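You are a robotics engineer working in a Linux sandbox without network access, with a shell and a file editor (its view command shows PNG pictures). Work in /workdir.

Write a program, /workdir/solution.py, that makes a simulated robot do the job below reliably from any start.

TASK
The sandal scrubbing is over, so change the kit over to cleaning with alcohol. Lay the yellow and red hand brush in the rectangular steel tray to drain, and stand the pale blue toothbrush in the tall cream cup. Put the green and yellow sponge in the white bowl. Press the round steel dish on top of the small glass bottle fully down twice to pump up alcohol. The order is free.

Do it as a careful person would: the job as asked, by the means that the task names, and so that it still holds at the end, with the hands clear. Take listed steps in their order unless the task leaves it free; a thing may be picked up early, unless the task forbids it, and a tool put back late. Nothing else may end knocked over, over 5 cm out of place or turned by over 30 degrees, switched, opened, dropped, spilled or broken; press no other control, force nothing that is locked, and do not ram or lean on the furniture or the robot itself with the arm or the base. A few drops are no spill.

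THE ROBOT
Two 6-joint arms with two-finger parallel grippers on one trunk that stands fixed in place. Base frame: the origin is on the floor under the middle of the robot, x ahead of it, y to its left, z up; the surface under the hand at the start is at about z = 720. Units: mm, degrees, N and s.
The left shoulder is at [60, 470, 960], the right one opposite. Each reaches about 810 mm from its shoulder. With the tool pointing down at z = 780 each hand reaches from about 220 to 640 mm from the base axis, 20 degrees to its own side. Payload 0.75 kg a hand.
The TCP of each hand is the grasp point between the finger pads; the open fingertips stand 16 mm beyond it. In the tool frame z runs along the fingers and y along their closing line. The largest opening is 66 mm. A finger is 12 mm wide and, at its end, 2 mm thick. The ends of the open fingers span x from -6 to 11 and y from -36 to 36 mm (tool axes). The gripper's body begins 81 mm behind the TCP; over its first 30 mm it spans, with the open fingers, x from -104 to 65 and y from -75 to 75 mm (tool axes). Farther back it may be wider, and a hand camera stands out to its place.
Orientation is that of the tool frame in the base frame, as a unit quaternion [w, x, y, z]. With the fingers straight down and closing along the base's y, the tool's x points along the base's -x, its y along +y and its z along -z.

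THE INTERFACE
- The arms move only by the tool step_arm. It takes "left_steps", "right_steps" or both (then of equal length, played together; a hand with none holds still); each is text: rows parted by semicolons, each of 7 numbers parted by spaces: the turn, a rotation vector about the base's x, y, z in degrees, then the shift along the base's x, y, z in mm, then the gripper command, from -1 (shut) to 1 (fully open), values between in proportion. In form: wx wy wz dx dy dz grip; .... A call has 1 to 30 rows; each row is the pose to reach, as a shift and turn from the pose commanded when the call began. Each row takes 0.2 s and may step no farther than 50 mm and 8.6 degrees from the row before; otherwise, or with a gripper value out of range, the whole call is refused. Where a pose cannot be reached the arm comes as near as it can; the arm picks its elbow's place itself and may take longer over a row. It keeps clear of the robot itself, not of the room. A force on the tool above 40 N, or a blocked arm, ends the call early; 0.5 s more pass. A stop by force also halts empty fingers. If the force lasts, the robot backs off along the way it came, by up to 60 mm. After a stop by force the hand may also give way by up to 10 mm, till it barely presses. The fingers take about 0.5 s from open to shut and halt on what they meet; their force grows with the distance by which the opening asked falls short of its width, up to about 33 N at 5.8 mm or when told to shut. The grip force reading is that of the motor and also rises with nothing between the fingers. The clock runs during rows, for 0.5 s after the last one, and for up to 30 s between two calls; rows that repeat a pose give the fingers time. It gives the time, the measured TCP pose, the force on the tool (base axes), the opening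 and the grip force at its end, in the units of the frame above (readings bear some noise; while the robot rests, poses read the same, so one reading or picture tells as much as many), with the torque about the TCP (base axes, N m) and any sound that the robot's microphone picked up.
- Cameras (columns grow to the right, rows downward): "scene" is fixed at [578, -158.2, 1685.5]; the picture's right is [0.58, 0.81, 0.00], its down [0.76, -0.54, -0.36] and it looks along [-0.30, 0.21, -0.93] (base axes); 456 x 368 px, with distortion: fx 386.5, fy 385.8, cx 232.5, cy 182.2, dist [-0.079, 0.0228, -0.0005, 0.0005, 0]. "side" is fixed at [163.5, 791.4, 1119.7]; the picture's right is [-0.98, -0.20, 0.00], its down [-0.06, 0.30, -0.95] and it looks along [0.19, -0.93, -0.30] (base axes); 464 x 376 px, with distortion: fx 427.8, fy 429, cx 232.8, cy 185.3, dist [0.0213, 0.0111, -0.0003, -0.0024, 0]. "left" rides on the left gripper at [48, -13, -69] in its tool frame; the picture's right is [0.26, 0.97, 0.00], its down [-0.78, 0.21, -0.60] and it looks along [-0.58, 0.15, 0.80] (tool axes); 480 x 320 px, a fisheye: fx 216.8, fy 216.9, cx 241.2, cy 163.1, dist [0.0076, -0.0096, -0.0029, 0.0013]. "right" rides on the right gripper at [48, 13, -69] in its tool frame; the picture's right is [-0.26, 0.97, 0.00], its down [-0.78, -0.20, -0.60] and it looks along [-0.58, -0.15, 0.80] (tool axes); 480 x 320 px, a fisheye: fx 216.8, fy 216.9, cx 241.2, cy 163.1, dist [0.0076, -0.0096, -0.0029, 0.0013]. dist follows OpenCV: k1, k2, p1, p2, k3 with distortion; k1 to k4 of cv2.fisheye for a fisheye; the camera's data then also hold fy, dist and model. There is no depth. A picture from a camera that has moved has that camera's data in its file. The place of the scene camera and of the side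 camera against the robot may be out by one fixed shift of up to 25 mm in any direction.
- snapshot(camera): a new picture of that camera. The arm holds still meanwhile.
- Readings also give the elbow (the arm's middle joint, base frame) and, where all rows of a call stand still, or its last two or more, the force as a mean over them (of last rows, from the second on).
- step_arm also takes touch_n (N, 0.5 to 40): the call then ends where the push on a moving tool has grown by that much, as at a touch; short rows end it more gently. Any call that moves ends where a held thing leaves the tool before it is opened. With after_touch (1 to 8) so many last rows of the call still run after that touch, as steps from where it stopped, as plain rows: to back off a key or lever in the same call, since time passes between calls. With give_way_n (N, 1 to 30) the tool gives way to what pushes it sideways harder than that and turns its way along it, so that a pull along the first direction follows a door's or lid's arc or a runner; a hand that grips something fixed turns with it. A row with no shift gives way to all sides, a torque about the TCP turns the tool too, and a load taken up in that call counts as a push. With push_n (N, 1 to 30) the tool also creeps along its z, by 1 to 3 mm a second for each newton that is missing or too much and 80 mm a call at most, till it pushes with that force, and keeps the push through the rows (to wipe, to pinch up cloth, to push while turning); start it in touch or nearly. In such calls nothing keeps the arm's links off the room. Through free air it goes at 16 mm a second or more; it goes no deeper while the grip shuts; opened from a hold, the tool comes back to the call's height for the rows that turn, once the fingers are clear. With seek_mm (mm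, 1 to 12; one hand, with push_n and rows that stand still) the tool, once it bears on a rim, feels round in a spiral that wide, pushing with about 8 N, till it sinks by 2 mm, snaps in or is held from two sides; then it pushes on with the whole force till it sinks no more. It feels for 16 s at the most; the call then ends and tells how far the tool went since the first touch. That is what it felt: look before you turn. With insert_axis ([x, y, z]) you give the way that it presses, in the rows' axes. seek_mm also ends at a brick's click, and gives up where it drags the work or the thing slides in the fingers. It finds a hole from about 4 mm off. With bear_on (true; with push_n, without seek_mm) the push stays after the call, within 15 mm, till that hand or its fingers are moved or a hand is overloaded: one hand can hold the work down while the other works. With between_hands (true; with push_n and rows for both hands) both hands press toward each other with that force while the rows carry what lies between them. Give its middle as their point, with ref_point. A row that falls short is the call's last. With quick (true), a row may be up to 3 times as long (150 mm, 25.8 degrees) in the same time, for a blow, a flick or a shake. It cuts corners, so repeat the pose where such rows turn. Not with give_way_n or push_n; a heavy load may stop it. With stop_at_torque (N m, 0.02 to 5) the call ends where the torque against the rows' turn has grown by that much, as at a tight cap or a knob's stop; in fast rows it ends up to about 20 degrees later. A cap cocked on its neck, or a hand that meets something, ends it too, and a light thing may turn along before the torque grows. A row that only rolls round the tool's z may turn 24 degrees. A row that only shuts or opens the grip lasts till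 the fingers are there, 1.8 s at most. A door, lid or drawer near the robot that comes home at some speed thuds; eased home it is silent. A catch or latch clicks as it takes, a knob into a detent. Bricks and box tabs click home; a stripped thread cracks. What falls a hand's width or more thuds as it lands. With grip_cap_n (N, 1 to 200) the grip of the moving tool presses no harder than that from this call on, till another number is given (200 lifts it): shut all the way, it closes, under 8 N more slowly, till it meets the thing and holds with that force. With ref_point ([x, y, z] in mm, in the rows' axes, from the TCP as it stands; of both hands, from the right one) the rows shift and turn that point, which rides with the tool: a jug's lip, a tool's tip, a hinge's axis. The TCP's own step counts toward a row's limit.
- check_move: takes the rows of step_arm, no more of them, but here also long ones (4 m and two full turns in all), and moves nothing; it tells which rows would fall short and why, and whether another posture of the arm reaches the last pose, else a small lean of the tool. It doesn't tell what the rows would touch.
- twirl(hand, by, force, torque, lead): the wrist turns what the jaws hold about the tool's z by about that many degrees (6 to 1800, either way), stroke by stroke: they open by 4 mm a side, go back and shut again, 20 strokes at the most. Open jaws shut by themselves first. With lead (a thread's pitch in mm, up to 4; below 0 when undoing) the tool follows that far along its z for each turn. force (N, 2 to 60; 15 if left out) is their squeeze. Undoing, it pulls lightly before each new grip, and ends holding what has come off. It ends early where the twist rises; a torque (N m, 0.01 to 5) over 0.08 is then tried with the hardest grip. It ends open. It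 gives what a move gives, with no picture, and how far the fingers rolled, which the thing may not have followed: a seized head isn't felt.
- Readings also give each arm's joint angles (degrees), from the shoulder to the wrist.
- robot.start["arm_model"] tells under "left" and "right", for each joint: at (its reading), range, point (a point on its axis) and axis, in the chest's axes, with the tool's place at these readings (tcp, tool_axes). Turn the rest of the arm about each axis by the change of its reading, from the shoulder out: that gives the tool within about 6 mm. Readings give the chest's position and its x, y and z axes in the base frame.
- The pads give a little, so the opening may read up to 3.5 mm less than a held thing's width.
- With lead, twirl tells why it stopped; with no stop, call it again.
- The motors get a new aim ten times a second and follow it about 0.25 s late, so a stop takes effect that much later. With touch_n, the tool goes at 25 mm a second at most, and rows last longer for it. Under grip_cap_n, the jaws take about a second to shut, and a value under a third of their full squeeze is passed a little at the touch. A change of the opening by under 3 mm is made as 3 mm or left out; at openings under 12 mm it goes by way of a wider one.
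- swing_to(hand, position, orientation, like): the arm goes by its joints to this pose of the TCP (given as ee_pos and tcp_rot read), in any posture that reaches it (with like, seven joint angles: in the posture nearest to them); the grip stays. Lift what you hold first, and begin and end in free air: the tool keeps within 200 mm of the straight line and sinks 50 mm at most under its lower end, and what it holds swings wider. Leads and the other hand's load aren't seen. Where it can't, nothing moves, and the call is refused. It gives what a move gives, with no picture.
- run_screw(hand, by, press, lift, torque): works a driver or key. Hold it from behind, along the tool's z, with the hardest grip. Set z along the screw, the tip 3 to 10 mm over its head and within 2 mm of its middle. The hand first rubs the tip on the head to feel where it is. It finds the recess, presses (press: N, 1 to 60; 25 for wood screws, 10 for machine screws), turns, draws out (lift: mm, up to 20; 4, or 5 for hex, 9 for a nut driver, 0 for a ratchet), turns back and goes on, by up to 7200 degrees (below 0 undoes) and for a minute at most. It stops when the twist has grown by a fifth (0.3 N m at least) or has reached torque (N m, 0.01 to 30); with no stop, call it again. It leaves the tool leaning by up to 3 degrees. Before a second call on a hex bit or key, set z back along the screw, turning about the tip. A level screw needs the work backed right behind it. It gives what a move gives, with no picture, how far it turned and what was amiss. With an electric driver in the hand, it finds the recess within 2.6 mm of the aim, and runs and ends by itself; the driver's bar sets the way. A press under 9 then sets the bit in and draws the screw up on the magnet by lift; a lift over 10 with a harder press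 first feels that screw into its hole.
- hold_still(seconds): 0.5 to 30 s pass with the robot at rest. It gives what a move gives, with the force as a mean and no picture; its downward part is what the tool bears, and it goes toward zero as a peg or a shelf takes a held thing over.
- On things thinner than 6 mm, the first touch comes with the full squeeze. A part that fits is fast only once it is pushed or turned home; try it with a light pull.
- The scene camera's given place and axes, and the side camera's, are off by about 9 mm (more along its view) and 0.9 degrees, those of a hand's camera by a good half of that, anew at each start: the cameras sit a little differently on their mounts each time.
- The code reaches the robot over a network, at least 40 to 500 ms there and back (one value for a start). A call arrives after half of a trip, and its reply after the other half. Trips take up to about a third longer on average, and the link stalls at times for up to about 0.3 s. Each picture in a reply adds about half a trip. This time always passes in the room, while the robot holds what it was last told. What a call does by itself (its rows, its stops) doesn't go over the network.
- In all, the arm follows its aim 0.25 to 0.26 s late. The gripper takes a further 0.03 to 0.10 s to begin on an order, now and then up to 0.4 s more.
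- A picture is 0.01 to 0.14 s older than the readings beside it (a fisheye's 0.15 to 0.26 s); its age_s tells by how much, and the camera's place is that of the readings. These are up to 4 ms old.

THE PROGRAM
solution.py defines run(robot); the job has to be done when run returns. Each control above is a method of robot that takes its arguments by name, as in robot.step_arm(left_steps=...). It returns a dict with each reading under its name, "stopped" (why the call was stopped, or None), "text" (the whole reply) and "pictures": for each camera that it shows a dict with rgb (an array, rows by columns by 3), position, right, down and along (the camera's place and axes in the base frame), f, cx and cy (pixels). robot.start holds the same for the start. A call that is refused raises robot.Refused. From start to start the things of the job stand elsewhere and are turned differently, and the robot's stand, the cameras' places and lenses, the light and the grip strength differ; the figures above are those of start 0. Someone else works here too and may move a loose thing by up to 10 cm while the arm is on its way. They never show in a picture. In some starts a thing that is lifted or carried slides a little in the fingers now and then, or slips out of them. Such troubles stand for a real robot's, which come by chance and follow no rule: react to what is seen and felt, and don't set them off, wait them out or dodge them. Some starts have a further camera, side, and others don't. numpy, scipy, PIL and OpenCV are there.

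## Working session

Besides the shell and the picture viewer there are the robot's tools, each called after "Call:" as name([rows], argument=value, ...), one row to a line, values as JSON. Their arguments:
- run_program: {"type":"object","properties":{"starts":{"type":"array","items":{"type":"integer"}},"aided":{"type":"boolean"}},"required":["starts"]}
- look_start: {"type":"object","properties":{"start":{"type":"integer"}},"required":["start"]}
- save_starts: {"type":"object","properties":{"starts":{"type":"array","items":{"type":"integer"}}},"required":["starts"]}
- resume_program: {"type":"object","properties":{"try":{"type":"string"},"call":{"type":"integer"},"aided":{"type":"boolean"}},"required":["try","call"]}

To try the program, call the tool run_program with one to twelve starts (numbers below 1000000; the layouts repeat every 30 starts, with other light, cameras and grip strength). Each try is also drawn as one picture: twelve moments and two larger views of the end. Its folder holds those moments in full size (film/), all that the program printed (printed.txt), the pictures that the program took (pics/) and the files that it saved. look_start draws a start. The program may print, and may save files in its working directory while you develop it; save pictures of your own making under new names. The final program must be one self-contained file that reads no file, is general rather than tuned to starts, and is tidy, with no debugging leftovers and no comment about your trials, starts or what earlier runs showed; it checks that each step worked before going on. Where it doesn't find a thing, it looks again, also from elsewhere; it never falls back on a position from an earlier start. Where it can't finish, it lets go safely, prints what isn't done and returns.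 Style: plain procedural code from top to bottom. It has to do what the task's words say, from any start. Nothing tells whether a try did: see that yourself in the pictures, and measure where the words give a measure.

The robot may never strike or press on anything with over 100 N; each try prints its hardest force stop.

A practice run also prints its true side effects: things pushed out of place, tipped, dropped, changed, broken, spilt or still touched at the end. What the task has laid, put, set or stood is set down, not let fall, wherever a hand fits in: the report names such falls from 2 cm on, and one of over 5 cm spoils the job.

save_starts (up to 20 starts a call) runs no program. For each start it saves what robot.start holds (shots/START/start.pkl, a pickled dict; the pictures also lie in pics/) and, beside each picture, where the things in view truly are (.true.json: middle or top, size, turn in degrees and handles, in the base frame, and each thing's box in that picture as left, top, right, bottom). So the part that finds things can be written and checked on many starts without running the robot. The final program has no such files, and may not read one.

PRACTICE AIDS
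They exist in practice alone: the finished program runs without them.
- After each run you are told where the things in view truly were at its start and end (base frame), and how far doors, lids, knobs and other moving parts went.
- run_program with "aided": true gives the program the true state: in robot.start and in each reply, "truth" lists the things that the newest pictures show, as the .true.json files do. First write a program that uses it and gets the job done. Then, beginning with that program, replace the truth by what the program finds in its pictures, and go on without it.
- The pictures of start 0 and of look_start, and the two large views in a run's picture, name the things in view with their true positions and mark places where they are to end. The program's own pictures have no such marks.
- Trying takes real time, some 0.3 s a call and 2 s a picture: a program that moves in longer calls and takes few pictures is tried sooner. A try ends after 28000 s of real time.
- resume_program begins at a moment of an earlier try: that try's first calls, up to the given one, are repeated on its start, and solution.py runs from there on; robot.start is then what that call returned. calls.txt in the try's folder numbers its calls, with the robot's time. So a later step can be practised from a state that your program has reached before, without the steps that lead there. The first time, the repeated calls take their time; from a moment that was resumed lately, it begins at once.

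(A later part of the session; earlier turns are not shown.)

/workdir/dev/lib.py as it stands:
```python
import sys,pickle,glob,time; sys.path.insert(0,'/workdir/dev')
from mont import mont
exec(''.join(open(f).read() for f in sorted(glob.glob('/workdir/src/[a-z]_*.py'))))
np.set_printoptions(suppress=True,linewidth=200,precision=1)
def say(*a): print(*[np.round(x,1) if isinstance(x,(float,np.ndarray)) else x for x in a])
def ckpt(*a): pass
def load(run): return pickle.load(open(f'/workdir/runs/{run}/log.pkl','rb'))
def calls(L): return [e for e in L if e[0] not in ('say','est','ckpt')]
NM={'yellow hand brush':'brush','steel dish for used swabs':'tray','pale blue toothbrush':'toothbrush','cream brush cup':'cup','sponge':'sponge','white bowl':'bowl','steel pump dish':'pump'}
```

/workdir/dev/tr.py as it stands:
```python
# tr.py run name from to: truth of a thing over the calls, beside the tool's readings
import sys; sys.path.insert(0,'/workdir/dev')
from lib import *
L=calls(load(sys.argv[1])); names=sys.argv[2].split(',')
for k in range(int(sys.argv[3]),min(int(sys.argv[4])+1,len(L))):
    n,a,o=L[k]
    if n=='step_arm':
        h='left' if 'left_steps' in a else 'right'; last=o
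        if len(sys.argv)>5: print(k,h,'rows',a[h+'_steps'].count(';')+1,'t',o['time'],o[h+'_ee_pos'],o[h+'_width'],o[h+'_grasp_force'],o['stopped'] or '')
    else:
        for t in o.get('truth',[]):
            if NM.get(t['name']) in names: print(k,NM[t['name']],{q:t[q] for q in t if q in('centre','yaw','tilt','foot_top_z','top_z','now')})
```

```bash
cd /workdir && python3 dev/tr.py 033_start63 tray,brush 85 150; ls runs/033_start63; cat runs/033_start63/calls.txt | sed -n 100,150p | cut -c1-200
```

```text
93 brush {'centre': [455.0, 229.0, 732.0], 'yaw': 93.0, 'tilt': 0, 'foot_top_z': [720.0, 744.0]}
93 tray {'centre': [376.0, 393.0, 729.0], 'yaw': 86.0, 'tilt': 0, 'foot_top_z': [720.0, 738.0]}
95 brush {'centre': [455.0, 229.0, 732.0], 'yaw': 93.0, 'tilt': 0, 'foot_top_z': [720.0, 744.0]}
95 tray {'centre': [376.0, 393.0, 729.0], 'yaw': 86.0, 'tilt': 0, 'foot_top_z': [720.0, 738.0]}
97 brush {'centre': [455.0, 229.0, 732.0], 'yaw': 93.0, 'tilt': 0, 'foot_top_z': [720.0, 744.0]}
97 tray {'centre': [376.0, 393.0, 729.0], 'yaw': 86.0, 'tilt': 0, 'foot_top_z': [720.0, 738.0]}
100 brush {'centre': [455.0, 229.0, 732.0], 'yaw': 93.0, 'tilt': 0, 'foot_top_z': [720.0, 744.0]}
100 tray {'centre': [376.0, 393.0, 729.0], 'yaw': 86.0, 'tilt': 0, 'foot_top_z': [720.0, 738.0]}
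103 brush {'centre': [456.0, 245.0, 804.0], 'yaw': -86.0, 'tilt': 93, 'foot_top_z': [725.0, 882.0]}
103 tray {'centre': [376.0, 393.0, 729.0], 'yaw': 86.0, 'tilt': 0, 'foot_top_z': [720.0, 738.0]}
105 brush {'centre': [461.0, 431.0, 810.0], 'yaw': 77.0, 'tilt': 88, 'foot_top_z': [732.0, 888.0]}
105 tray {'centre': [376.0, 393.0, 729.0], 'yaw': 86.0, 'tilt': 0, 'foot_top_z': [720.0, 738.0]}
116 brush {'centre': [376.0, 361.0, 766.0], 'yaw': 87.0, 'tilt': 39, 'foot_top_z': [708.0, 825.0]}
116 tray {'centre': [325.0, 385.0, 729.0], 'yaw': 80.0, 'tilt': 0, 'foot_top_z': [720.0, 738.0]}
119 brush {'centre': [408.0, 564.0, 880.0], 'yaw': 179.0, 'tilt': 77, 'foot_top_z': [801.0, 958.0]}
119 tray {'centre': [325.0, 385.0, 729.0], 'yaw': 80.0, 'tilt': 0, 'foot_top_z': [720.0, 738.0]}
121 brush {'centre': [356.0, 336.0, 953.0], 'yaw': -172.0, 'tilt': 79, 'foot_top_z': [874.0, 1032.0]}
121 tray {'centre': [325.0, 385.0, 729.0], 'yaw': 80.0, 'tilt': 0, 'foot_top_z': [720.0, 738.0]}
123 brush {'centre': [357.0, 205.0, 952.0], 'yaw': -175.0, 'tilt': 78, 'foot_top_z': [873.0, 1031.0]}
123 tray {'centre': [325.0, 385.0, 729.0], 'yaw': 80.0, 'tilt': 0, 'foot_top_z': [720.0, 738.0]}
125 brush {'centre': [359.0, 73.0, 951.0], 'yaw': -177.0, 'tilt': 78, 'foot_top_z': [873.0, 1030.0]}
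125 tray {'centre': [325.0, 385.0, 729.0], 'yaw': 80.0, 'tilt': 0, 'foot_top_z': [720.0, 738.0]}
126 brush {'centre': [359.0, 72.0, 951.0], 'yaw': -177.0, 'tilt': 78, 'foot_top_z': [873.0, 1030.0]}
126 tray {'centre': [325.0, 385.0, 729.0], 'yaw': 80.0, 'tilt': 0, 'foot_top_z': [720.0, 738.0]}
129 brush {'centre': [247.0, 366.0, 855.0], 'yaw': -100.0, 'tilt': 41, 'foot_top_z': [794.0, 915.0]}
129 tray {'centre': [325.0, 385.0, 729.0], 'yaw': 80.0, 'tilt': 0, 'foot_top_z': [720.0, 738.0]}
133 brush {'centre': [332.0, 416.0, 766.0], 'yaw': -100.0, 'tilt': 40, 'foot_top_z': [707.0, 826.0]}
133 tray {'centre': [325.0, 385.0, 729.0], 'yaw': 80.0, 'tilt': 0, 'foot_top_z': [720.0, 738.0]}
136 brush {'centre': [332.0, 424.0, 752.0], 'yaw': -100.0, 'tilt': 28, 'foot_top_z': [705.0, 800.0]}
136 tray {'centre': [325.0, 385.0, 729.0], 'yaw': 80.0, 'tilt': 0, 'foot_top_z': [720.0, 738.0]}
139 brush {'centre': [332.0, 425.0, 748.0], 'yaw': -100.0, 'tilt': 21, 'foot_top_z': [708.0, 788.0]}
139 tray {'centre': [325.0, 385.0, 729.0], 'yaw': 80.0, 'tilt': 0, 'foot_top_z': [720.0, 738.0]}
142 brush {'centre': [335.0, 427.0, 738.0], 'yaw': -96.0, 'tilt': 1, 'foot_top_z': [724.0, 752.0]}
142 tray {'centre': [325.0, 385.0, 729.0], 'yaw': 80.0, 'tilt': 0, 'foot_top_z': [720.0, 738.0]}
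146 brush {'centre': [335.0, 427.0, 738.0], 'yaw': -96.0, 'tilt': 1, 'foot_top_z': [724.0, 752.0]}
146 tray {'centre': [325.0, 385.0, 729.0], 'yaw': 80.0, 'tilt': 0, 'foot_top_z': [720.0, 738.0]}
calls.txt
film
film.png
log.pkl
pics
printed.txt
solution.py
100 187.2 s snapshot
101 190.5 s step_arm
102 193.0 s step_arm
103 193.4 s snapshot
104 196.7 s step_arm
105 197.1 s snapshot
106 199.7 s step_arm
107 201.5 s step_arm
108 203.2 s step_arm
109 204.8 s step_arm
110 206.7 s step_arm
111 209.0 s step_arm
112 211.3 s step_arm
113 213.0 s step_arm
114 214.7 s step_arm
115 216.4 s step_arm
116 216.7 s snapshot
117 219.3 s step_arm
118 224.5 s step_arm
119 224.9 s snapshot
120 228.6 s step_arm
121 229.0 s snapshot
122 232.3 s step_arm
123 232.7 s snapshot
124 236.0 s step_arm
125 236.3 s snapshot
126 237.5 s snapshot
127 242.8 s step_arm
128 244.5 s step_arm
129 244.9 s snapshot
130 247.7 s step_arm
131 250.1 s step_arm
132 251.7 s step_arm
133 252.1 s snapshot
134 254.1 s step_arm
135 255.8 s step_arm
136 256.2 s snapshot
137 258.1 s step_arm
138 259.8 s step_arm
139 260.3 s snapshot
140 262.7 s step_arm
141 265.4 s step_arm
142 265.8 s snapshot
143 268.3 s step_arm
144 270.4 s step_arm
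145 275.9 s step_arm
146 276.3 s snapshot
147 279.1 s step_arm
148 284.0 s step_arm
149 285.7 s step_arm
150 287.4 s step_arm
```

```bash
cd /workdir && cat src/c_vision.py
```

```text
# ---------------------------------------------------------------- pictures

def project(picture, camera, points):
    """Pixels of points in a fisheye picture."""
    local = (points - camera[0]) @ camera[1]
    radius = np.hypot(local[..., 0], local[..., 1]) + 1e-9
    angle = np.arctan2(radius, local[..., 2])
    scale = angle * np.polyval([*picture["dist"][3::-1], 1], np.minimum(angle, 1.4) ** 2) / radius
    return local[..., :2] * scale[..., None] * [picture["f"], picture["fy"]] + [picture["cx"], picture["cy"]]


def project_edge(picture, camera, points, tangents):
    """Pixels of points on an edge, and the edge's normals in the picture."""
    pixels = project(picture, camera, points)
    return pixels, unit(project(picture, camera, points + 0.2 * tangents) - pixels) @ [[0, 1], [-1, 0]]


def sample(image, pixels):
    return map_coordinates(image, [pixels[..., 1], pixels[..., 0]], order=1, mode="nearest")


def contrast(kind, inner, middle, outer):
    """How strongly three values across an edge show that kind of edge."""
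    if kind == "ridge":
        return middle - np.maximum(inner, outer)
    if kind == "valley":
        return np.minimum(inner, outer) - middle
    return {"rise": inner - outer, "fall": outer - inner, "any": np.abs(inner - outer)}[kind]


def nearest_edges(image, kind, pixels, normals, reach):
    """The strongest edge within reach along each normal: its pixel and its contrast."""
    offsets = np.arange(-reach - 0.5, reach + 0.6, 0.5)
    across = normals[:, None] * (2.0 if kind in ("ridge", "valley") else 1.25)
    line = pixels[:, None] + normals[:, None] * offsets[:, None]
    score = contrast(kind, sample(image, line - across), sample(image, line), sample(image, line + across))
    best = 1 + (score * (1 - 0.3 * (offsets / reach) ** 2))[:, 1:-1].argmax(1)
    before, peak, after = (score[np.arange(len(best)), best + d] for d in (-1, 0, 1))
    shift = np.clip(0.5 * (before - after) / np.minimum(before - 2 * peak + after, -1e-6), -1, 1)
    return pixels + normals * (offsets[best] + 0.5 * shift)[:, None], peak


def slopes(function, at, step=0.01):
    """A function's value and its Jacobian."""
    value = function(at)
    return value, np.array([(function(at + d) - value) / step for d in np.eye(len(at)) * step]).T


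def calibrate_mount(hand, picture):
    """Places the hand camera on the tool by the outline of the open fingers in this and earlier pictures."""
    state["outlines"][hand].append(np.minimum(picture["rgb"].max(2), 130))
    image = cv2.GaussianBlur(np.max(state["outlines"][hand], 0).astype(np.float32), (0, 0), 0.6)
    place, axes = forward(hand, joints(hand))
    given = axes.T @ (picture["position"] - place)
    u, _, v = np.linalg.svd(axes.T @ np.array([picture["right"], picture["down"], picture["along"]]).T)
    points, tangents = [], []
    for corners, side in zip(FINGER_EDGES, (SIDE[hand], -SIDE[hand])):
        corners = (corners + [0, width(hand) / 2, 0]) * [1, side, 1]
        for a, b, count in zip(corners, corners[1:], (12, 5, 12)):
            points += [a + (b - a) * t for t in (np.arange(count) + 0.8) / (count + 0.6)]
            tangents += [unit(b - a) * side] * count
    points, tangents = np.array(points), np.array(tangents)
    shift = np.zeros(3)
    for reach in (24, 18, 12, 7, 4, 3, 2.5):
        pixels, normals = project_edge(picture, (given + shift, u @ v), points, tangents)
        found, strength = nearest_edges(image, "fall", pixels, normals, reach)
        good = (strength > 18) & (sample(image, found - 3 * normals) < 70)
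        for _ in range(3):
            miss, slope = slopes(lambda s: ((project(picture, (given + s, u @ v), points) - found) * normals).sum(1),
                                 shift)
            weight = good / (1 + (6 * miss / reach) ** 2)
            shift -= np.linalg.solve(slope.T @ (slope * weight[:, None]) + np.eye(3) / 25,
                                     slope.T @ (miss * weight) + shift / 25)
    state["mount"][hand] = (given + shift, u @ v)


def paint_out(mask, picture, camera, points):
    """Blanks the convex hull of these points in a mask."""
    pixels = np.clip(project(picture, camera, points), -2000, 2000).astype(np.int32)
    cv2.fillConvexPoly(mask, cv2.convexHull(pixels), 0)


def bulk_points(name, frame):
    """Points round the foot and the top of a thing that has this frame."""
    rim = rounded(*BULK[name][:3], 12.0)[0]
    return frame[0] + np.vstack([np.c_[rim, np.full(len(rim), z)] for z in (0, BULK[name][3])]) @ frame[1].T


def take_view(hand):
    """A picture of a hand camera, its colour channels and the part that the fingers and their load leave free."""
    picture = state["robot"].snapshot(camera=hand)["pictures"][hand]
    if len(state["outlines"][hand]) < 4 and width(hand) > 64 and not state["held"][hand]:
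        calibrate_mount(hand, picture)
    rgb = picture["rgb"].astype(np.float32)
    rows, columns = np.indices(rgb.shape[:2])
    free = (np.hypot(columns - picture["cx"], rows - picture["cy"]) < 230).astype(np.uint8)
    free[[0, -1]] = 0
    cuts = np.array([[[x, y + width(hand) / 2, z] for x in (x0, x1) for y in (y0, y1)]
                     for z, x0, x1, y0, y1 in FINGER_CUTS])
    for side in (1, -1):
        for a, b in zip(cuts, cuts[1:]):
            paint_out(free, picture, mount_pose(hand), np.vstack([a, b]) * [1, side, 1])
    if state["held"][hand]:
        paint_out(free, picture, mount_pose(hand), bulk_points(state["held"][hand], invert(state["grasp"][hand])))
    free = cv2.erode(free, np.ones((5, 5), np.uint8))
    camera = camera_pose(hand)
    grid = np.array([[x, y, TABLE] for x in range(260, 560, 8) for y in range(-520, 520, 8)], float)
    pixels = project(picture, camera, grid)
    pixels = pixels[sample(free, pixels) > 0].astype(int)
    colours = rgb[pixels[:, 1], pixels[:, 0]]
    colours = colours[(np.ptp(colours, axis=1) < 0.25 * colours.mean(1)) & (colours.mean(1) > 55)]
    if len(colours) > 40 or hand not in state["white"]:
        state["white"][hand] = np.median(colours, 0) if len(colours) else np.full(3, 120.0)
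    red, green, blue = cv2.split(cv2.GaussianBlur(rgb / state["white"][hand], (0, 0), 0.6).astype(np.float32))
    light = (red + green + blue) / 3
    deep_blue = cv2.dilate(np.uint8(blue - red > 0.36), np.ones((7, 7), np.uint8))
    channels = dict(light=light, green=2 * np.minimum(green - red, green - blue).clip(0), warm=0.6 * (red - blue),
                    red=np.minimum(red - green, 2.5 * (red - green) - 1.5 * (red - blue)).clip(0),
                    blue=(blue - red).clip(0) * (1 + light) * (1 - deep_blue),
                    teal=cv2.GaussianBlur((green - red).clip(-0.05, 0.12), (0, 0), 0.8))
    return dict(hand=hand, picture=picture, free=free, channels=channels)


def free_for(view, name):
    """The part of a picture in which nothing is known to stand in front of this thing."""
    free = view["free"].copy()
    camera = camera_pose(view["hand"])
    for other in state["known"] - {name}:
        nearer = np.linalg.norm(where(other)[:2] - camera[0][:2]) < np.linalg.norm(where(name)[:2] - camera[0][:2])
        if BULK[other][3] > 50 and (BULK[name][3] < 50 or nearer):
            paint_out(free, view["picture"], camera, bulk_points(other, frame_of(other)))
    for other, frame in state["placed"].items():
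        paint_out(free, view["picture"], camera, bulk_points(other, frame))
    return free


def edge_points(group, pose, lens):
    """An outline's points and tangents in the base frame, and which of them show to a camera at this place."""
    turn = rot([0, 0, pose[2]])[:2, :2]
    points, normals = group["points"] @ turn.T + pose[:2], group["normals"] @ turn.T
    slant = ((lens[:2] - points) * normals).sum(1) / max(lens[2] - group["far"], 1.0)
    slant = slant.clip(-8, 8)
    height = group["far"] + (group["near"] - group["far"]) * np.clip(0.5 + 4 * slant, 0, 1)
    return (np.c_[points, height], np.c_[-normals[:, 1], normals[:, 0], np.zeros(len(points))],
            (slant > group["slants"][0]) & (slant < group["slants"][1]))


def search(view, name, free, middle, half, yaws):
    """Slides a thing's outline over a top view of the table; gives the pose that fits best."""
    camera = camera_pose(view["hand"])
    cell = 1 if name == "pump" else 2
    border = int(np.hypot(*BULK[name][:2])) // 2 * 2 + 4
    half = np.ceil(np.asarray(half) / 2).astype(int) * 2
    xs, ys = (middle[k] + np.arange(-half[k] - border, half[k] + border + cell) for k in (0, 1))
    layers = []
    for group in state["edges"][name]:
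        plane = np.stack([*np.meshgrid(xs, ys, indexing="ij"), np.zeros((len(xs), len(ys)))], -1)
        pixels = project(view["picture"], camera, plane + UP * (group["far"] + group["near"]) / 2).astype(np.float32)
        top = cv2.remap(view["channels"][group["channel"]], pixels, None, cv2.INTER_LINEAR)
        seen = cv2.remap(free, pixels, None, cv2.INTER_NEAREST).astype(np.float32)
        gap = float(np.clip((camera[0][2] - group["far"]) / 95, 1.5, 4.0))
        maps = []
        for k in range(16):
            dx, dy = gap * heading(22.5 * k)[:2]
            inner, outer = (cv2.warpAffine(top, np.array([[1, 0, s * dy], [0, 1, s * dx]]), top.shape[::-1])
                            for s in (1, -1))
            strength = np.clip(contrast(group["kind"], inner, top, outer) / group["least"] - 0.5, 0, 1)
            strength = cv2.dilate(strength * seen, np.ones((cell + 1, cell + 1), np.uint8))
            slant = (camera[0] - plane) @ heading(22.5 * k) / (camera[0][2] - group["far"])
            shown = (slant > group["slants"][0]) & (slant < group["slants"][1])
            maps.append(np.ascontiguousarray(((strength - 0.35) * seen * shown)[::cell, ::cell]))
        layers.append(maps)
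    rows, columns = 2 * half // cell + 1
    best = (-np.inf, None)
    for yaw in yaws:
        turn = rot([0, 0, yaw])[:2, :2]
        total = np.zeros((rows, columns), np.float32)
        for group, maps in zip(state["edges"][name], layers):
            normals = group["normals"] @ turn.T
            bins = np.round(np.degrees(np.arctan2(normals[:, 1], normals[:, 0])) / 22.5).astype(int) % 16
            for (i, j), k in zip(np.round((group["points"] @ turn.T + border) / cell).astype(int), bins):
                total += maps[k][i:i + rows, j:j + columns]
        i, j = np.unravel_index(total.argmax(), total.shape)
        if total[i, j] > best[0]:
            best = (total[i, j], np.array([middle[0] - half[0] + i * cell, middle[1] - half[1] + j * cell, yaw]))
    return best[1]


def match(view, name, free, camera, pose, reach):
    """Edges of the picture near a thing's outline: for each point its pixel, normal and flags."""
    parts = []
    for group in state["edges"][name]:
        points, tangents, shown = edge_points(group, pose, camera[0])
        pixels, normals = project_edge(view["picture"], camera, points, tangents)
        found, strength = nearest_edges(view["channels"][group["channel"]], group["kind"], pixels, normals, reach)
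        seen = shown & (sample(free, pixels) > 0) & (sample(free, found) > 0)
        parts.append((found, normals, shown, seen, seen & (strength > group["least"])))
    return [np.concatenate(column) for column in zip(*parts)]


def misses(view, name, camera, pose, matched):
    """How many pixels each outline point lies off the edge that it was matched with."""
    points = np.vstack([edge_points(group, pose, camera[0])[0] for group in state["edges"][name]])
    return ((project(view["picture"], camera, points) - matched[0]) * matched[1]).sum(1)


def refine(view, slots, sightings):
    """Fits the given entries of the estimate to the edges matched for each thing; changes nothing."""
    prior, mean = state["mean"], state["mean"].copy()
    information = np.linalg.inv(state["cov"])
    sightings = dict(sightings)
    for reach in (0, 0, 4, 2.5, 2):
        def all_misses(values):
            trial = mean.copy()
            trial[slots] = values
            camera = camera_pose(view["hand"], trial)
            return np.concatenate([misses(view, name, camera, trial[SLOT[name]], matched)
                                   for name, (_, matched) in sightings.items()])
        if reach:
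            camera = camera_pose(view["hand"], mean)
            sightings = {name: (free, match(view, name, free, camera, mean[SLOT[name]], reach))
                         for name, (free, _) in sightings.items()}
        miss, slope = slopes(all_misses, mean[slots])
        weight = np.concatenate([matched[4] * 60 / len(matched[4]) for _, matched in sightings.values()])
        weight = weight / (1 + (4 * miss / reach) ** 2) if reach else weight
        normal, gradient = information.copy(), information @ (mean - prior)
        normal[np.ix_(slots, slots)] += slope.T @ (slope * weight[:, None])
        gradient[slots] += slope.T @ (miss * weight)
        mean -= np.linalg.solve(normal, gradient)
    return mean, np.linalg.inv(normal), sightings


def align(view, name, free, placing, spread):
    """Fits the few values by which placing() gives a camera and a thing's pose.

    Gives them, the matched edges, the share of the outline that is seen and the share of that which fits."""
    values, spread = np.zeros(len(spread)), np.array(spread, float)
    for reach in (5, 3, 2):
        matched = match(view, name, free, *placing(values), reach)
        for _ in range(2):
            miss, slope = slopes(lambda v: misses(view, name, *placing(v), matched), values)
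            weight = matched[4] / (1 + (3 * miss / reach) ** 2)
            values -= np.linalg.solve(slope.T @ (slope * weight[:, None]) + np.diag(spread ** -2),
                                      slope.T @ (miss * weight) + values / spread ** 2)
    shown, seen, fits = matched[2], matched[3], matched[4] & (np.abs(miss) < (1.0 if exact(name) else 1.6))
    return values, (*matched[:4], fits), seen.sum() / max(shown.sum(), 1), fits.sum() / max(seen.sum(), 1)


def sight(view, name, free, pose):
    """Fits a thing's outline from a rough pose: its pose, matched edges, share seen and share that fits."""
    lens, lens_axes = camera_pose(view["hand"])
    pivot = np.r_[pose[:2], TABLE]

    def placing(values):
        leaned = combine((pivot + UP * values[5], rot([values[3], values[4], 0])), (lens - pivot, lens_axes))
        return leaned, pose + values[:3]

    doubt = np.sqrt(np.diag(state["cov"])[SLOT[view["hand"]][3:6]]).mean()
    values, *rest = align(view, name, free, placing, [10, 10, 10, 0.3 + doubt, 0.3 + doubt, 2 + 3 * doubt])
    return pose + values[:3], *rest


def share_in_view(view, name, free):
    """How much of a known thing's outline should show in a picture."""
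    camera = camera_pose(view["hand"])
    points, _, shown = (np.concatenate(column) for column in
                        zip(*[edge_points(group, where(name), camera[0]) for group in state["edges"][name]]))
    if not shown.any() or np.linalg.norm(points.mean(0) - camera[0]) > SIGHT[name]:
        return 0.0
    return float(np.mean(sample(free, project(view["picture"], camera, points[shown]))))


def sight_widely(view, name, free, middle, half):
    """Fits a thing at its best place in a part of the table; gives that fit and the posture that it has in it."""
    before, fits = state["edges"][name], []
    for posture in POSTURES[name] if name in state["lost"] & set(POSTURES) else [before]:
        state["edges"][name] = posture
        pose = search(view, name, free, middle, half, np.arange(0, SYMMETRY[name] or 1, 4.0))
        fits.append((sight(view, name, free, pose), posture))
        if min(fits[-1][0][2:]) > 0.9:
            break
    state["edges"][name] = before
    return max(fits, key=lambda fit: fit[0][2] * fit[0][3] ** 2)


def recognise(view, name, free, least):
    """Finds a thing where it was last seen, else near there, else anywhere in view; or gives None."""
    lens = camera_pose(view["hand"])[0]
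    middle, half, near = np.array([430.0, np.clip(lens[1], -200, 200)]), (210, 320), None
    if name in state["known"]:
        share = share_in_view(view, name, free)
        if share < least:
            return None
        doubt = np.sqrt(np.diag(state["cov"])[SLOT[view["hand"]][3:5]].sum())
        room = 10 + 0.04 * doubt * np.linalg.norm(lens - np.r_[where(name)[:2], TABLE])
        turns = np.arange(-9, 10, 3) if SYMMETRY[name] else np.zeros(1)
        poses = (where(name), search(view, name, free, where(name)[:2], (room, room), where(name)[2] + turns))
        near = max((sight(view, name, free, pose) for pose in poses), key=lambda found: found[2] * found[3] ** 2)
        near = near if near[2] > 0.8 * least and near[3] > FAIR_FIT[name] * (1 if exact(name) else 0.7) else None
        if share < 0.6 or (near and near[3] > GOOD_FIT[name] + 0.12):
            return near
        middle, half = where(name)[:2], (130, 130)
    wide, posture = sight_widely(view, name, free, middle, half)
    if (wide[2] > 0.65 and wide[3] > GOOD_FIT[name] and np.linalg.norm(lens - np.r_[wide[0][:2], TABLE]) < SIGHT[name]
            and (not near or wide[2] * wide[3] > 1.15 * near[2] * near[3])):
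        state["edges"][name] = posture
        return wide
    steep = np.linalg.norm(lens[:2] - middle) < 0.6 * (lens[2] - TABLE)
    if not near and name in state["known"] and share > 0.7 and steep:
        lose(name, middle)
    if not near and wide[2] * wide[3] > state["hints"].get(name, [0.6 * GOOD_FIT[name]])[0]:
        state["hints"][name] = (wide[2] * wide[3], wide[0][:2])
    return near


def shows_flank(view):
    """Whether a flank of the cup shows where it should; from close by, the camera is too low to see the rim."""
    camera, foot = camera_pose(view["hand"]), frame_of("cup")[0]
    toward, heights = (camera[0] - foot) * [1, 1, 0], np.arange(54, 91, 3)
    for side in (1, -1):
        outward = rot(side * UP * np.degrees(np.arccos(37 / max(np.linalg.norm(toward), 40)))) @ unit(toward)
        points = foot + np.outer(heights, UP) + np.outer(32.8 + 0.055 * heights, outward)
        pixels, normals = project_edge(view["picture"], camera, points, UP)
        found, strength = nearest_edges(view["channels"]["light"], "any", pixels, normals, 10)
        offsets = ((found - pixels) * normals).sum(1)[(strength > 0.04) & (sample(view["free"], pixels) > 0)]
        if len(offsets) and np.sum(np.abs(offsets - np.median(offsets)) < 2) >= 7:
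            return True
    return False


def brush_roll(view):
    """By how much the brush lies rolled over: its bristles are striped and dull, its back is smooth and yellow."""
    origin, frame = frame_of("brush")
    head = np.array([[[x, y, 22] for x in range(8, 66)] for y in range(-15, 16, 3)])
    pixels = project(view["picture"], camera_pose(view["hand"]), origin + head @ frame.T)
    seen, light, warm = (sample(image, pixels) for image in (view["free"], *map(view["channels"].get, ("light", "warm"))))
    if state["edges"]["brush"] is POSTURES["brush"][-1]:
        stripes = np.abs(np.diff(light)) * seen[:, 1:]
        return 90 if stripes[-3:].sum() > stripes[:3].sum() else -90
    return 180 if np.sum(np.sign(warm - 0.38)[3:-3] * seen[3:-3]) < 0 else 0


def shows_inside(view, name):
    """Whether a picture from above shows a thing in its vessel's opening; None if the fingers are in the way."""
    (origin, frame), (*outline, height) = frame_of(GOAL[name]), BULK[GOAL[name]]
    rim = rounded(*outline, 2.0)[0]
    rings = np.array([np.c_[rim * scale, np.full(len(rim), height)] for scale in np.arange(0.3, 0.86, 0.05)])
    pixels = project(view["picture"], camera_pose(view["hand"]), origin + rings @ frame.T)
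    if sample(view["free"], pixels).mean() < 0.98:
        return None
    warm, light, teal = (sample(view["channels"][channel], pixels) for channel in ("warm", "light", "teal"))
    # The wet sponge is as pale as the bowl, but it hides the greenish water and its edges cut across the rings.
    water = np.percentile(teal[:7], 70) - np.percentile(teal[-2:], 30)
    steps = np.abs(np.roll(light, 2, 1) - 2 * light + np.roll(light, -2, 1)) / np.median(light)
    say('cover', name, [round(float(np.mean(m)), 3) for m in (warm > 0.3, warm < -0.015, steps > 0.08, water)])
    return bool({"brush": np.mean(warm > 0.3) > 0.1, "toothbrush": np.mean(warm < -0.015) > 0.05,
                 "sponge": np.mean(teal > 0.11) > 0.3 or (water < 0.02 and np.mean(steps > 0.08) > 0.015)}[name])


def look(hand, target=None):
    """Brings the estimate up to date with a picture of this hand's camera; gives the things that it shows."""
    forget(SLOT[hand][12:], 0, HAND_SPREAD[12:])
    state["cov"] += np.diag(DRIFT ** 2)
    view = take_view(hand)
    sightings, tumbled = {}, set()
    for name in THINGS:
        if name in state["placed"] or name in state["held"].values():
            continue
        free = free_for(view, name)
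        found = recognise(view, name, free, GLIMPSE if name == target else 0.3)
        if found and not exact(name):
            forget(SLOT[name], found[0], [3, 3, 3])
            tumbled.add(name)
        elif found:
            sightings[name] = (free, found[1])
            moved = name not in state["known"] or np.abs(found[0] - where(name)).max() > 45
            if not moved:
                change = refine(view, np.r_[SLOT[hand], SLOT[name]], {name: sightings[name]})[0] - state["mean"]
                moved = change @ np.linalg.solve(state["cov"], change) > 25
            if moved:
                forget(SLOT[name], found[0], [60, 60, 20])
    if sightings:
        slots = np.concatenate([SLOT[hand], *(SLOT[name] for name in sightings)])
        state["mean"], state["cov"], _ = refine(view, slots, sightings)
    seen = {*sightings, *tumbled}
    state["known"] |= seen
    if "brush" in seen & state["lost"]:
        state["roll"] = brush_roll(view)
    state["view"] = view
    return seen
```

```bash
cd /workdir && cat src/a_head.py src/b_model.py
```

```text
"""Puts the hand brush, the toothbrush and the sponge away and pumps the alcohol bottle twice.

The hand cameras find the things by their outlines. The same fits calibrate the arms'
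joint readings, so that things and fingertips are known in one frame. Units: mm, degrees, N.
"""
from itertools import product

import cv2
import numpy as np
from scipy.ndimage import map_coordinates
from scipy.spatial.distance import cdist
from scipy.spatial.transform import Rotation

TABLE = 720.0
UP = np.array([0.0, 0.0, 1.0])
HANDS = ("left", "right")
OTHER = {"left": "right", "right": "left"}
SIDE = {"left": -1.0, "right": 1.0}

state = {}


class Trouble(Exception):
    """A step did not work; the text says why."""


class Missing(Trouble):
    """A thing was not found anywhere on the table."""


def rot(vector):
    return cv2.Rodrigues(np.radians(np.asarray(vector, float)))[0]


def rotvec(matrix):
    return np.degrees(Rotation.from_matrix(matrix).as_rotvec())


def unit(vector):
    return vector / np.linalg.norm(vector, axis=-1, keepdims=True)


def heading(yaw):
    return np.array([np.cos(np.radians(yaw)), np.sin(np.radians(yaw)), 0.0])


def combine(frame, pose):
    """A pose (place, axes) that is given within a frame, as seen from outside it."""
    return frame[0] + frame[1] @ pose[0], frame[1] @ pose[1]


def invert(pose):
    return -pose[0] @ pose[1], pose[1].T


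# ---------------------------------------------------------------- arm geometry

SHOULDER = {"left": np.array([60.0, 470.0, 960.0]), "right": np.array([60.0, -470.0, 960.0])}
UPPER_ARM, FOREARM, HAND_LENGTH, ARM_BEND = 305.9, 300.0, 200.0, 11.31
LIMITS = np.array([[-120, 120], [-60, 68], [24, 165], [-150, 150], [14, 122], [-170, 170]], float)
WRIST_TO_TOOL = np.array([[0.0, 0.0, 1.0], [0.0, 1.0, 0.0], [-1.0, 0.0, 0.0]])
DOWN = np.diag([-1.0, 1.0, -1.0])
TIP = np.array([4.0, 0.0, 16.0])


def forward(hand, q):
    """Place and axes of the tool at these joint angles."""
    side = SIDE[hand]
    waist = rot([0, 0, side * q[0]])
    elbow = SHOULDER[hand] + waist @ rot([0, q[1] + ARM_BEND, 0]) @ (UP * UPPER_ARM)
    forearm = waist @ rot([0, q[1] + q[2] - 90, 0])
    axes = (forearm @ rot([side * q[3], 0, 0]) @ rot([0, q[4], 0]) @ rot([side * q[5], 0, 0])
            @ WRIST_TO_TOOL)
    return elbow + forearm[:, 0] * FOREARM + axes[:, 2] * HAND_LENGTH, axes


def inverse(hand, place, axes):
    """Joint angles for a tool pose; the arm is stretched toward a pose that is too far."""
    side = SIDE[hand]
    wrist = place - axes[:, 2] * HAND_LENGTH - SHOULDER[hand]
    span = np.clip(np.linalg.norm(wrist), 50.0, UPPER_ARM + FOREARM - 0.5)
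    waist = np.degrees(np.arctan2(wrist[1], wrist[0]))
    rise = np.arctan2(wrist[2], np.hypot(wrist[0], wrist[1]))
    upper = np.arccos((UPPER_ARM ** 2 + span ** 2 - FOREARM ** 2) / (2 * UPPER_ARM * span))
    lower = np.arccos((FOREARM ** 2 + span ** 2 - UPPER_ARM ** 2) / (2 * FOREARM * span))
    shoulder = 90 - np.degrees(rise + upper) - ARM_BEND
    pitch = np.degrees(lower - rise)
    m = (rot([0, 0, waist]) @ rot([0, pitch, 0])).T @ axes @ WRIST_TO_TOOL.T
    return np.array([side * waist, shoulder, pitch + 90 - shoulder,
                     side * np.degrees(np.arctan2(m[1, 0], -m[2, 0])),
                     np.degrees(np.arccos(np.clip(m[0, 0], -1, 1))),
                     side * np.degrees(np.arctan2(m[0, 1], m[0, 2]))])


# ---------------------------------------------------------------- what the things look like

def curve(corners, step, closed=True):
    """Evenly spaced points on a counter-clockwise polyline, with their outward normals."""
    corners = np.array([*corners, corners[0]] if closed else corners, float)
    along = np.r_[0, np.cumsum(np.linalg.norm(np.diff(corners, axis=0), axis=1))]
    count = round(along[-1] / step)
    at = (np.arange(count) + 0.5) * along[-1] / count
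    points, ahead, behind = (np.c_[np.interp(at + d, along, corners[:, 0]), np.interp(at + d, along, corners[:, 1])]
                             for d in (0, 1, -1))
    return points, unit(ahead - behind) @ [[0, -1], [1, 0]]


def rounded(half_length, half_width, radius, step=5.0):
    corners = [np.array([sx * (half_length - radius), sy * (half_width - radius)]) + radius * heading(90 * k + a)[:2]
               for k, (sx, sy) in enumerate([(1, 1), (-1, 1), (-1, -1), (1, -1)]) for a in range(0, 91, 5)]
    return curve(corners, step)


def ring(radius, step=5.0):
    return rounded(radius, radius, radius, step)


def shifted(outline, x, y):
    return outline[0] + [x, y], outline[1]


def mirrored(profile, step=5.0, closed=True):
    """Outline from half widths along the length, running from the +x end round to it."""
    return curve([(x, w) for x, w in profile[::-1]] + [(x, -w) for x, w in profile], step, closed)


def edge(outline, far, near, channel, kind, least, slants=(-9.0, 9.0)):
    """An outline: its heights where it faces away from and toward the camera, how it shows,
    and between which slants of the line of sight the thing itself does not hide it."""
    return dict(points=outline[0], normals=outline[1], far=TABLE + far, near=TABLE + near,
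                channel=channel, kind=kind, least=least, slants=slants)


def either_way(*posture):
    """A posture and its mirror image."""
    return [list(posture), [dict(part, points=part["points"] * [1, -1], normals=part["normals"] * [1, -1])
                            for part in posture]]


def red_band(half_width, height):
    """The two ends of the red band on the brush's handle."""
    return [edge(curve([(x, -y), (x, y)], 2.5, False), height, height, "red", "rise", 0.12)
            for x, y in ((-8, half_width), (-55.5, -0.82 * half_width))]


BRUSH = mirrored([(-77.3, 2), (-75, 7.5), (-70.5, 11.5), (-64, 13.3), (-55, 13), (-35, 10.8), (-22, 12.5),
                  (-8, 15.7), (71, 15.7), (75.5, 14), (77.3, 10)])
HANDLE = mirrored([(-88.3, 1), (-86.5, 3.3), (-82, 4.7), (-60, 5.3), (-35, 5.9), (-10, 5.6), (10, 4.7), (30, 3.2),
                   (45, 2.5), (52, 2.8)], 5.0, False)
EDGES = {
    "sponge": [edge(rounded(46.6, 31.6, 8), 30.4, 25.3, "green", "rise", 0.08)],
    "brush": [edge(BRUSH, 20.5, 16.3, "warm", "rise", 0.15), *red_band(11, 23)],
    "toothbrush": [edge(HANDLE, 5.5, 4.4, "blue", "rise", 0.05),
                   edge(shifted(rounded(13.5, 5, 1, 4.0), 74.5, 0), 13, 7, "light", "fall", 0.08)],
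    "tray": [edge(rounded(63.1, 43.1, 12), 17, 18.5, "light", "fall", 0.12),
             edge(rounded(56, 36, 7, 8.0), 8, 8, "light", "rise", 0.12, (-9, 0.4))],
    "bowl": [edge(ring(54.8, 8.0), 59.4, 57.4, "light", "valley", 0.025),
             edge(ring(53.4, 8.0), 59, 59, "light", "rise", 0.12, (-9, 0.25)),
             edge(ring(45.3, 8.0), 17.5, 17.5, "teal", "rise", 0.015, (-9, 0.1))],
    "cup": [edge(ring(37.0, 4.0), 94.2, 94.2, "light", "ridge", 0.035)],
    "pump": [edge(ring(7.2, 2.5), 96, 96, "light", "fall", 0.06),
             edge(ring(16.3, 3.0), 99.5, 99.5, "light", "any", 0.06, (-9, 0.05)),
             edge(ring(19.0, 3.0), 79, 79, "light", "rise", 0.15, (0, 9)),
             edge(ring(21.6, 3.0), 68, 68, "teal", "fall", 0.018, (-0.05, 9))],
}
# How a thing may lie once it has been lost: as before, upside down, or on either side.
POSTURES = {
    "sponge": [EDGES["sponge"], [edge(rounded(47.5, 32.5, 8), 30.5, 9, "warm", "rise", 0.12)],
               *either_way(edge(curve([(-47, 8), (-47, -16), (47, -16), (47, 8)], 5.0, False), 63, 3, "warm", "rise", 0.12),
                           edge(curve([(40, 8), (-40, 8)], 5.0, False), 65, 65, "warm", "rise", 0.12),
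                           edge(curve([(40, 16), (-40, 16)], 3.0, False), 63, 3, "green", "rise", 0.06))],
    "brush": [EDGES["brush"], [edge(BRUSH, 18, 14, "warm", "rise", 0.15), *red_band(11, 20)],
              [edge(rounded(77, 4.1, 3), 24.4, 12.4, "warm", "rise", 0.15), *red_band(3.8, 29)]],
    "toothbrush": [EDGES["toothbrush"],
                   [edge(HANDLE, 7, 5, "blue", "rise", 0.05),
                    edge(curve([(55, -4), (63, -6), (82, -6), (88, -2), (88, 2), (82, 6), (63, 6), (55, 4)], 4.0, False),
                         14, 12, "blue", "rise", 0.05)],
                   *either_way(edge(curve([(-88, -4), (-84, -5.6), (-30, -4.2), (0, -2.8), (20, -2.6), (60, -4.5),
                                           (88, -4.3), (88, -0.3), (60, -0.5), (20, 3.4), (0, 4.2), (-30, 2.2),
                                           (-84, -0.4), (-88, -2)], 5.0), 8, 4, "blue", "rise", 0.05),
                               edge(curve([(87, 2), (87, 11), (61, 10.5), (61, 2)], 2.0, False), 10, 3, "light", "rise", 0.05))],
}
SYMMETRY = {"sponge": 180, "brush": 360, "toothbrush": 360, "tray": 180, "bowl": 0, "cup": 0, "pump": 0}
THINGS = tuple(EDGES)
GOAL = {"brush": "tray", "sponge": "bowl", "toothbrush": "cup"}
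CONTENT = {vessel: name for name, vessel in GOAL.items()}

# The share of an outline that has to fit for a thing to be found, and to be confirmed where it was.
GOOD_FIT = {**dict.fromkeys(THINGS, 0.7), "tray": 0.65, "pump": 0.55}
FAIR_FIT = {**dict.fromkeys(THINGS, 0.6), "tray": 0.54, "bowl": 0.4, "cup": 0.4, "pump": 0.45}
GLIMPSE = 0.12  # the least share of an outline in view by which a thing can be confirmed
SIGHT = {**dict.fromkeys(THINGS, 520), "pump": 430}

# Half length, half width, corner radius and height of the room that each thing takes up.
BULK = {"sponge": (47, 32, 8, 32), "brush": (78, 16, 8, 24), "toothbrush": (89, 6, 4, 15),
        "tray": (65, 45, 14, 18), "bowl": (55, 55, 55, 59), "cup": (38, 38, 38, 95),
        "pump": (33, 33, 33, 101)}
WIDTHS = {"brush": (12, 40), "sponge": (20, 36), "toothbrush": (2, 16)}  # finger openings that tell of a hold

# Silhouette of the finger near the hand camera and of the far one: x, outward from the pad, z.
FINGER_EDGES = np.array([[[15.85, 11.58, -15], [10.28, -0.75, 13.31], [-1.56, -0.09, 16.44], [-5.53, 0.09, -20]],
                         [[15.68, 11.55, -15], [9.09, -0.08, 15.54], [-1.06, -0.02, 15.71], [-8.76, 0.02, -20]]])
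# Cuts through a finger: z, x from and to, outward from the pad from and to.
FINGER_CUTS = np.array([[16, -2, 10, 0, 2], [-15, -10, 17, 0, 13], [-42, -22, 24, 1, 24],
                        [-50, -25, 33, 2, 27], [-58, -25, 33, 3, 28], [-66, -22, 24, 6, 27],
                        [-81, -20, 22, 8, 27]], float)


# ---------------------------------------------------------------- the estimate

# For each hand: errors of its six joint readings, of its base's place and of its camera's aim,
# and a passing error of the tool's pose. For each thing: x, y and yaw.
HAND_SPREAD = np.array([0.9, 0.6, 0.8, 2.2, 1.4, 2.2, 3, 3, 2.5, 0.3, 0.3, 0.3, 0.9, 0.9, 0.9, 0.22, 0.22, 0.18])
DRIFT = np.r_[0.02 * HAND_SPREAD, 0.02 * HAND_SPREAD, np.full(3 * len(THINGS), 0.1)]
SLOT = {hand: 18 * k + np.arange(18) for k, hand in enumerate(HANDS)}
SLOT.update({name: 36 + 3 * k + np.arange(3) for k, name in enumerate(THINGS)})


def begin(robot):
    spread = np.r_[HAND_SPREAD, HAND_SPREAD, np.full(3 * len(THINGS), 100.0)]
    state.update(robot=robot, mean=np.zeros(len(spread)), cov=np.diag(spread ** 2), known=set(), placed={},
                 edges=dict(EDGES), lost=set(), hints={}, doubts={}, mount={}, outlines={hand: [] for hand in HANDS}, white={}, grasp={}, strokes=0, roll=0,
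                 held=dict.fromkeys(HANDS), opening=dict.fromkeys(HANDS, 66.0))
    note(robot.start)


def note(reading):
    """Keeps the newest readings, and the joint angles that go with their tool poses."""
    state.update(reading=reading, joints={})
    for hand in HANDS:
        axes = Rotation.from_quat(np.roll(reading[hand + "_tcp_rot"], -1)).as_matrix()
        state["joints"][hand] = inverse(hand, np.array(reading[hand + "_ee_pos"], float), axes)


def forget(slots, values, spread):
    """Starts these entries of the estimate afresh."""
    state["mean"][slots] = values
    state["cov"][slots, :] = 0
    state["cov"][:, slots] = 0
    state["cov"][slots, slots] = np.square(spread)


def lose(name, spot):
    """Gives a thing up as missing; it is to be looked for at this spot first."""
    state["known"].discard(name)
    state["lost"].add(name)
    state["hints"][name] = (1.0, spot[:2])


def exact(name):
    """Whether a thing lies so that its outline is known well enough to calibrate the arms by it."""
    return state["edges"][name] is EDGES[name]


def where(name):
    return state["mean"][SLOT[name]].copy()


def frame_of(name):
    pose = where(name)
    return np.r_[pose[:2], TABLE], rot([0, 0, pose[2]])


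def joints(hand):
    return state["joints"][hand].copy()


def width(hand):
    return float(state["reading"][hand + "_width"])


def tool_pose(hand, mean=None):
    """Where the tool truly is, as far as the estimate tells."""
    error = (state["mean"] if mean is None else mean)[SLOT[hand]]
    place, axes = forward(hand, joints(hand) + error[:6])
    return place + error[6:9] + error[12:15], rot(error[15:18]) @ axes


def joints_for(hand, place, axes):
    """The joint readings at which the tool truly has this pose."""
    error = state["mean"][SLOT[hand]]
    return inverse(hand, place - error[6:9] - error[12:15], rot(-error[15:18]) @ axes) - error[:6]


def reachable(hand, place, axes, margin=0.0):
    q = joints_for(hand, place, axes)
    return bool(np.all(q > LIMITS[:, 0] + margin) and np.all(q < LIMITS[:, 1] - margin))


def mount_pose(hand, mean=None):
    """The hand camera in the tool's frame."""
    place, axes = state["mount"][hand]
    turn = rot((state["mean"] if mean is None else mean)[SLOT[hand][9:12]])
    return TIP + turn @ (place - TIP), turn @ axes


def camera_pose(hand, mean=None):
    return combine(tool_pose(hand, mean), mount_pose(hand, mean))
```

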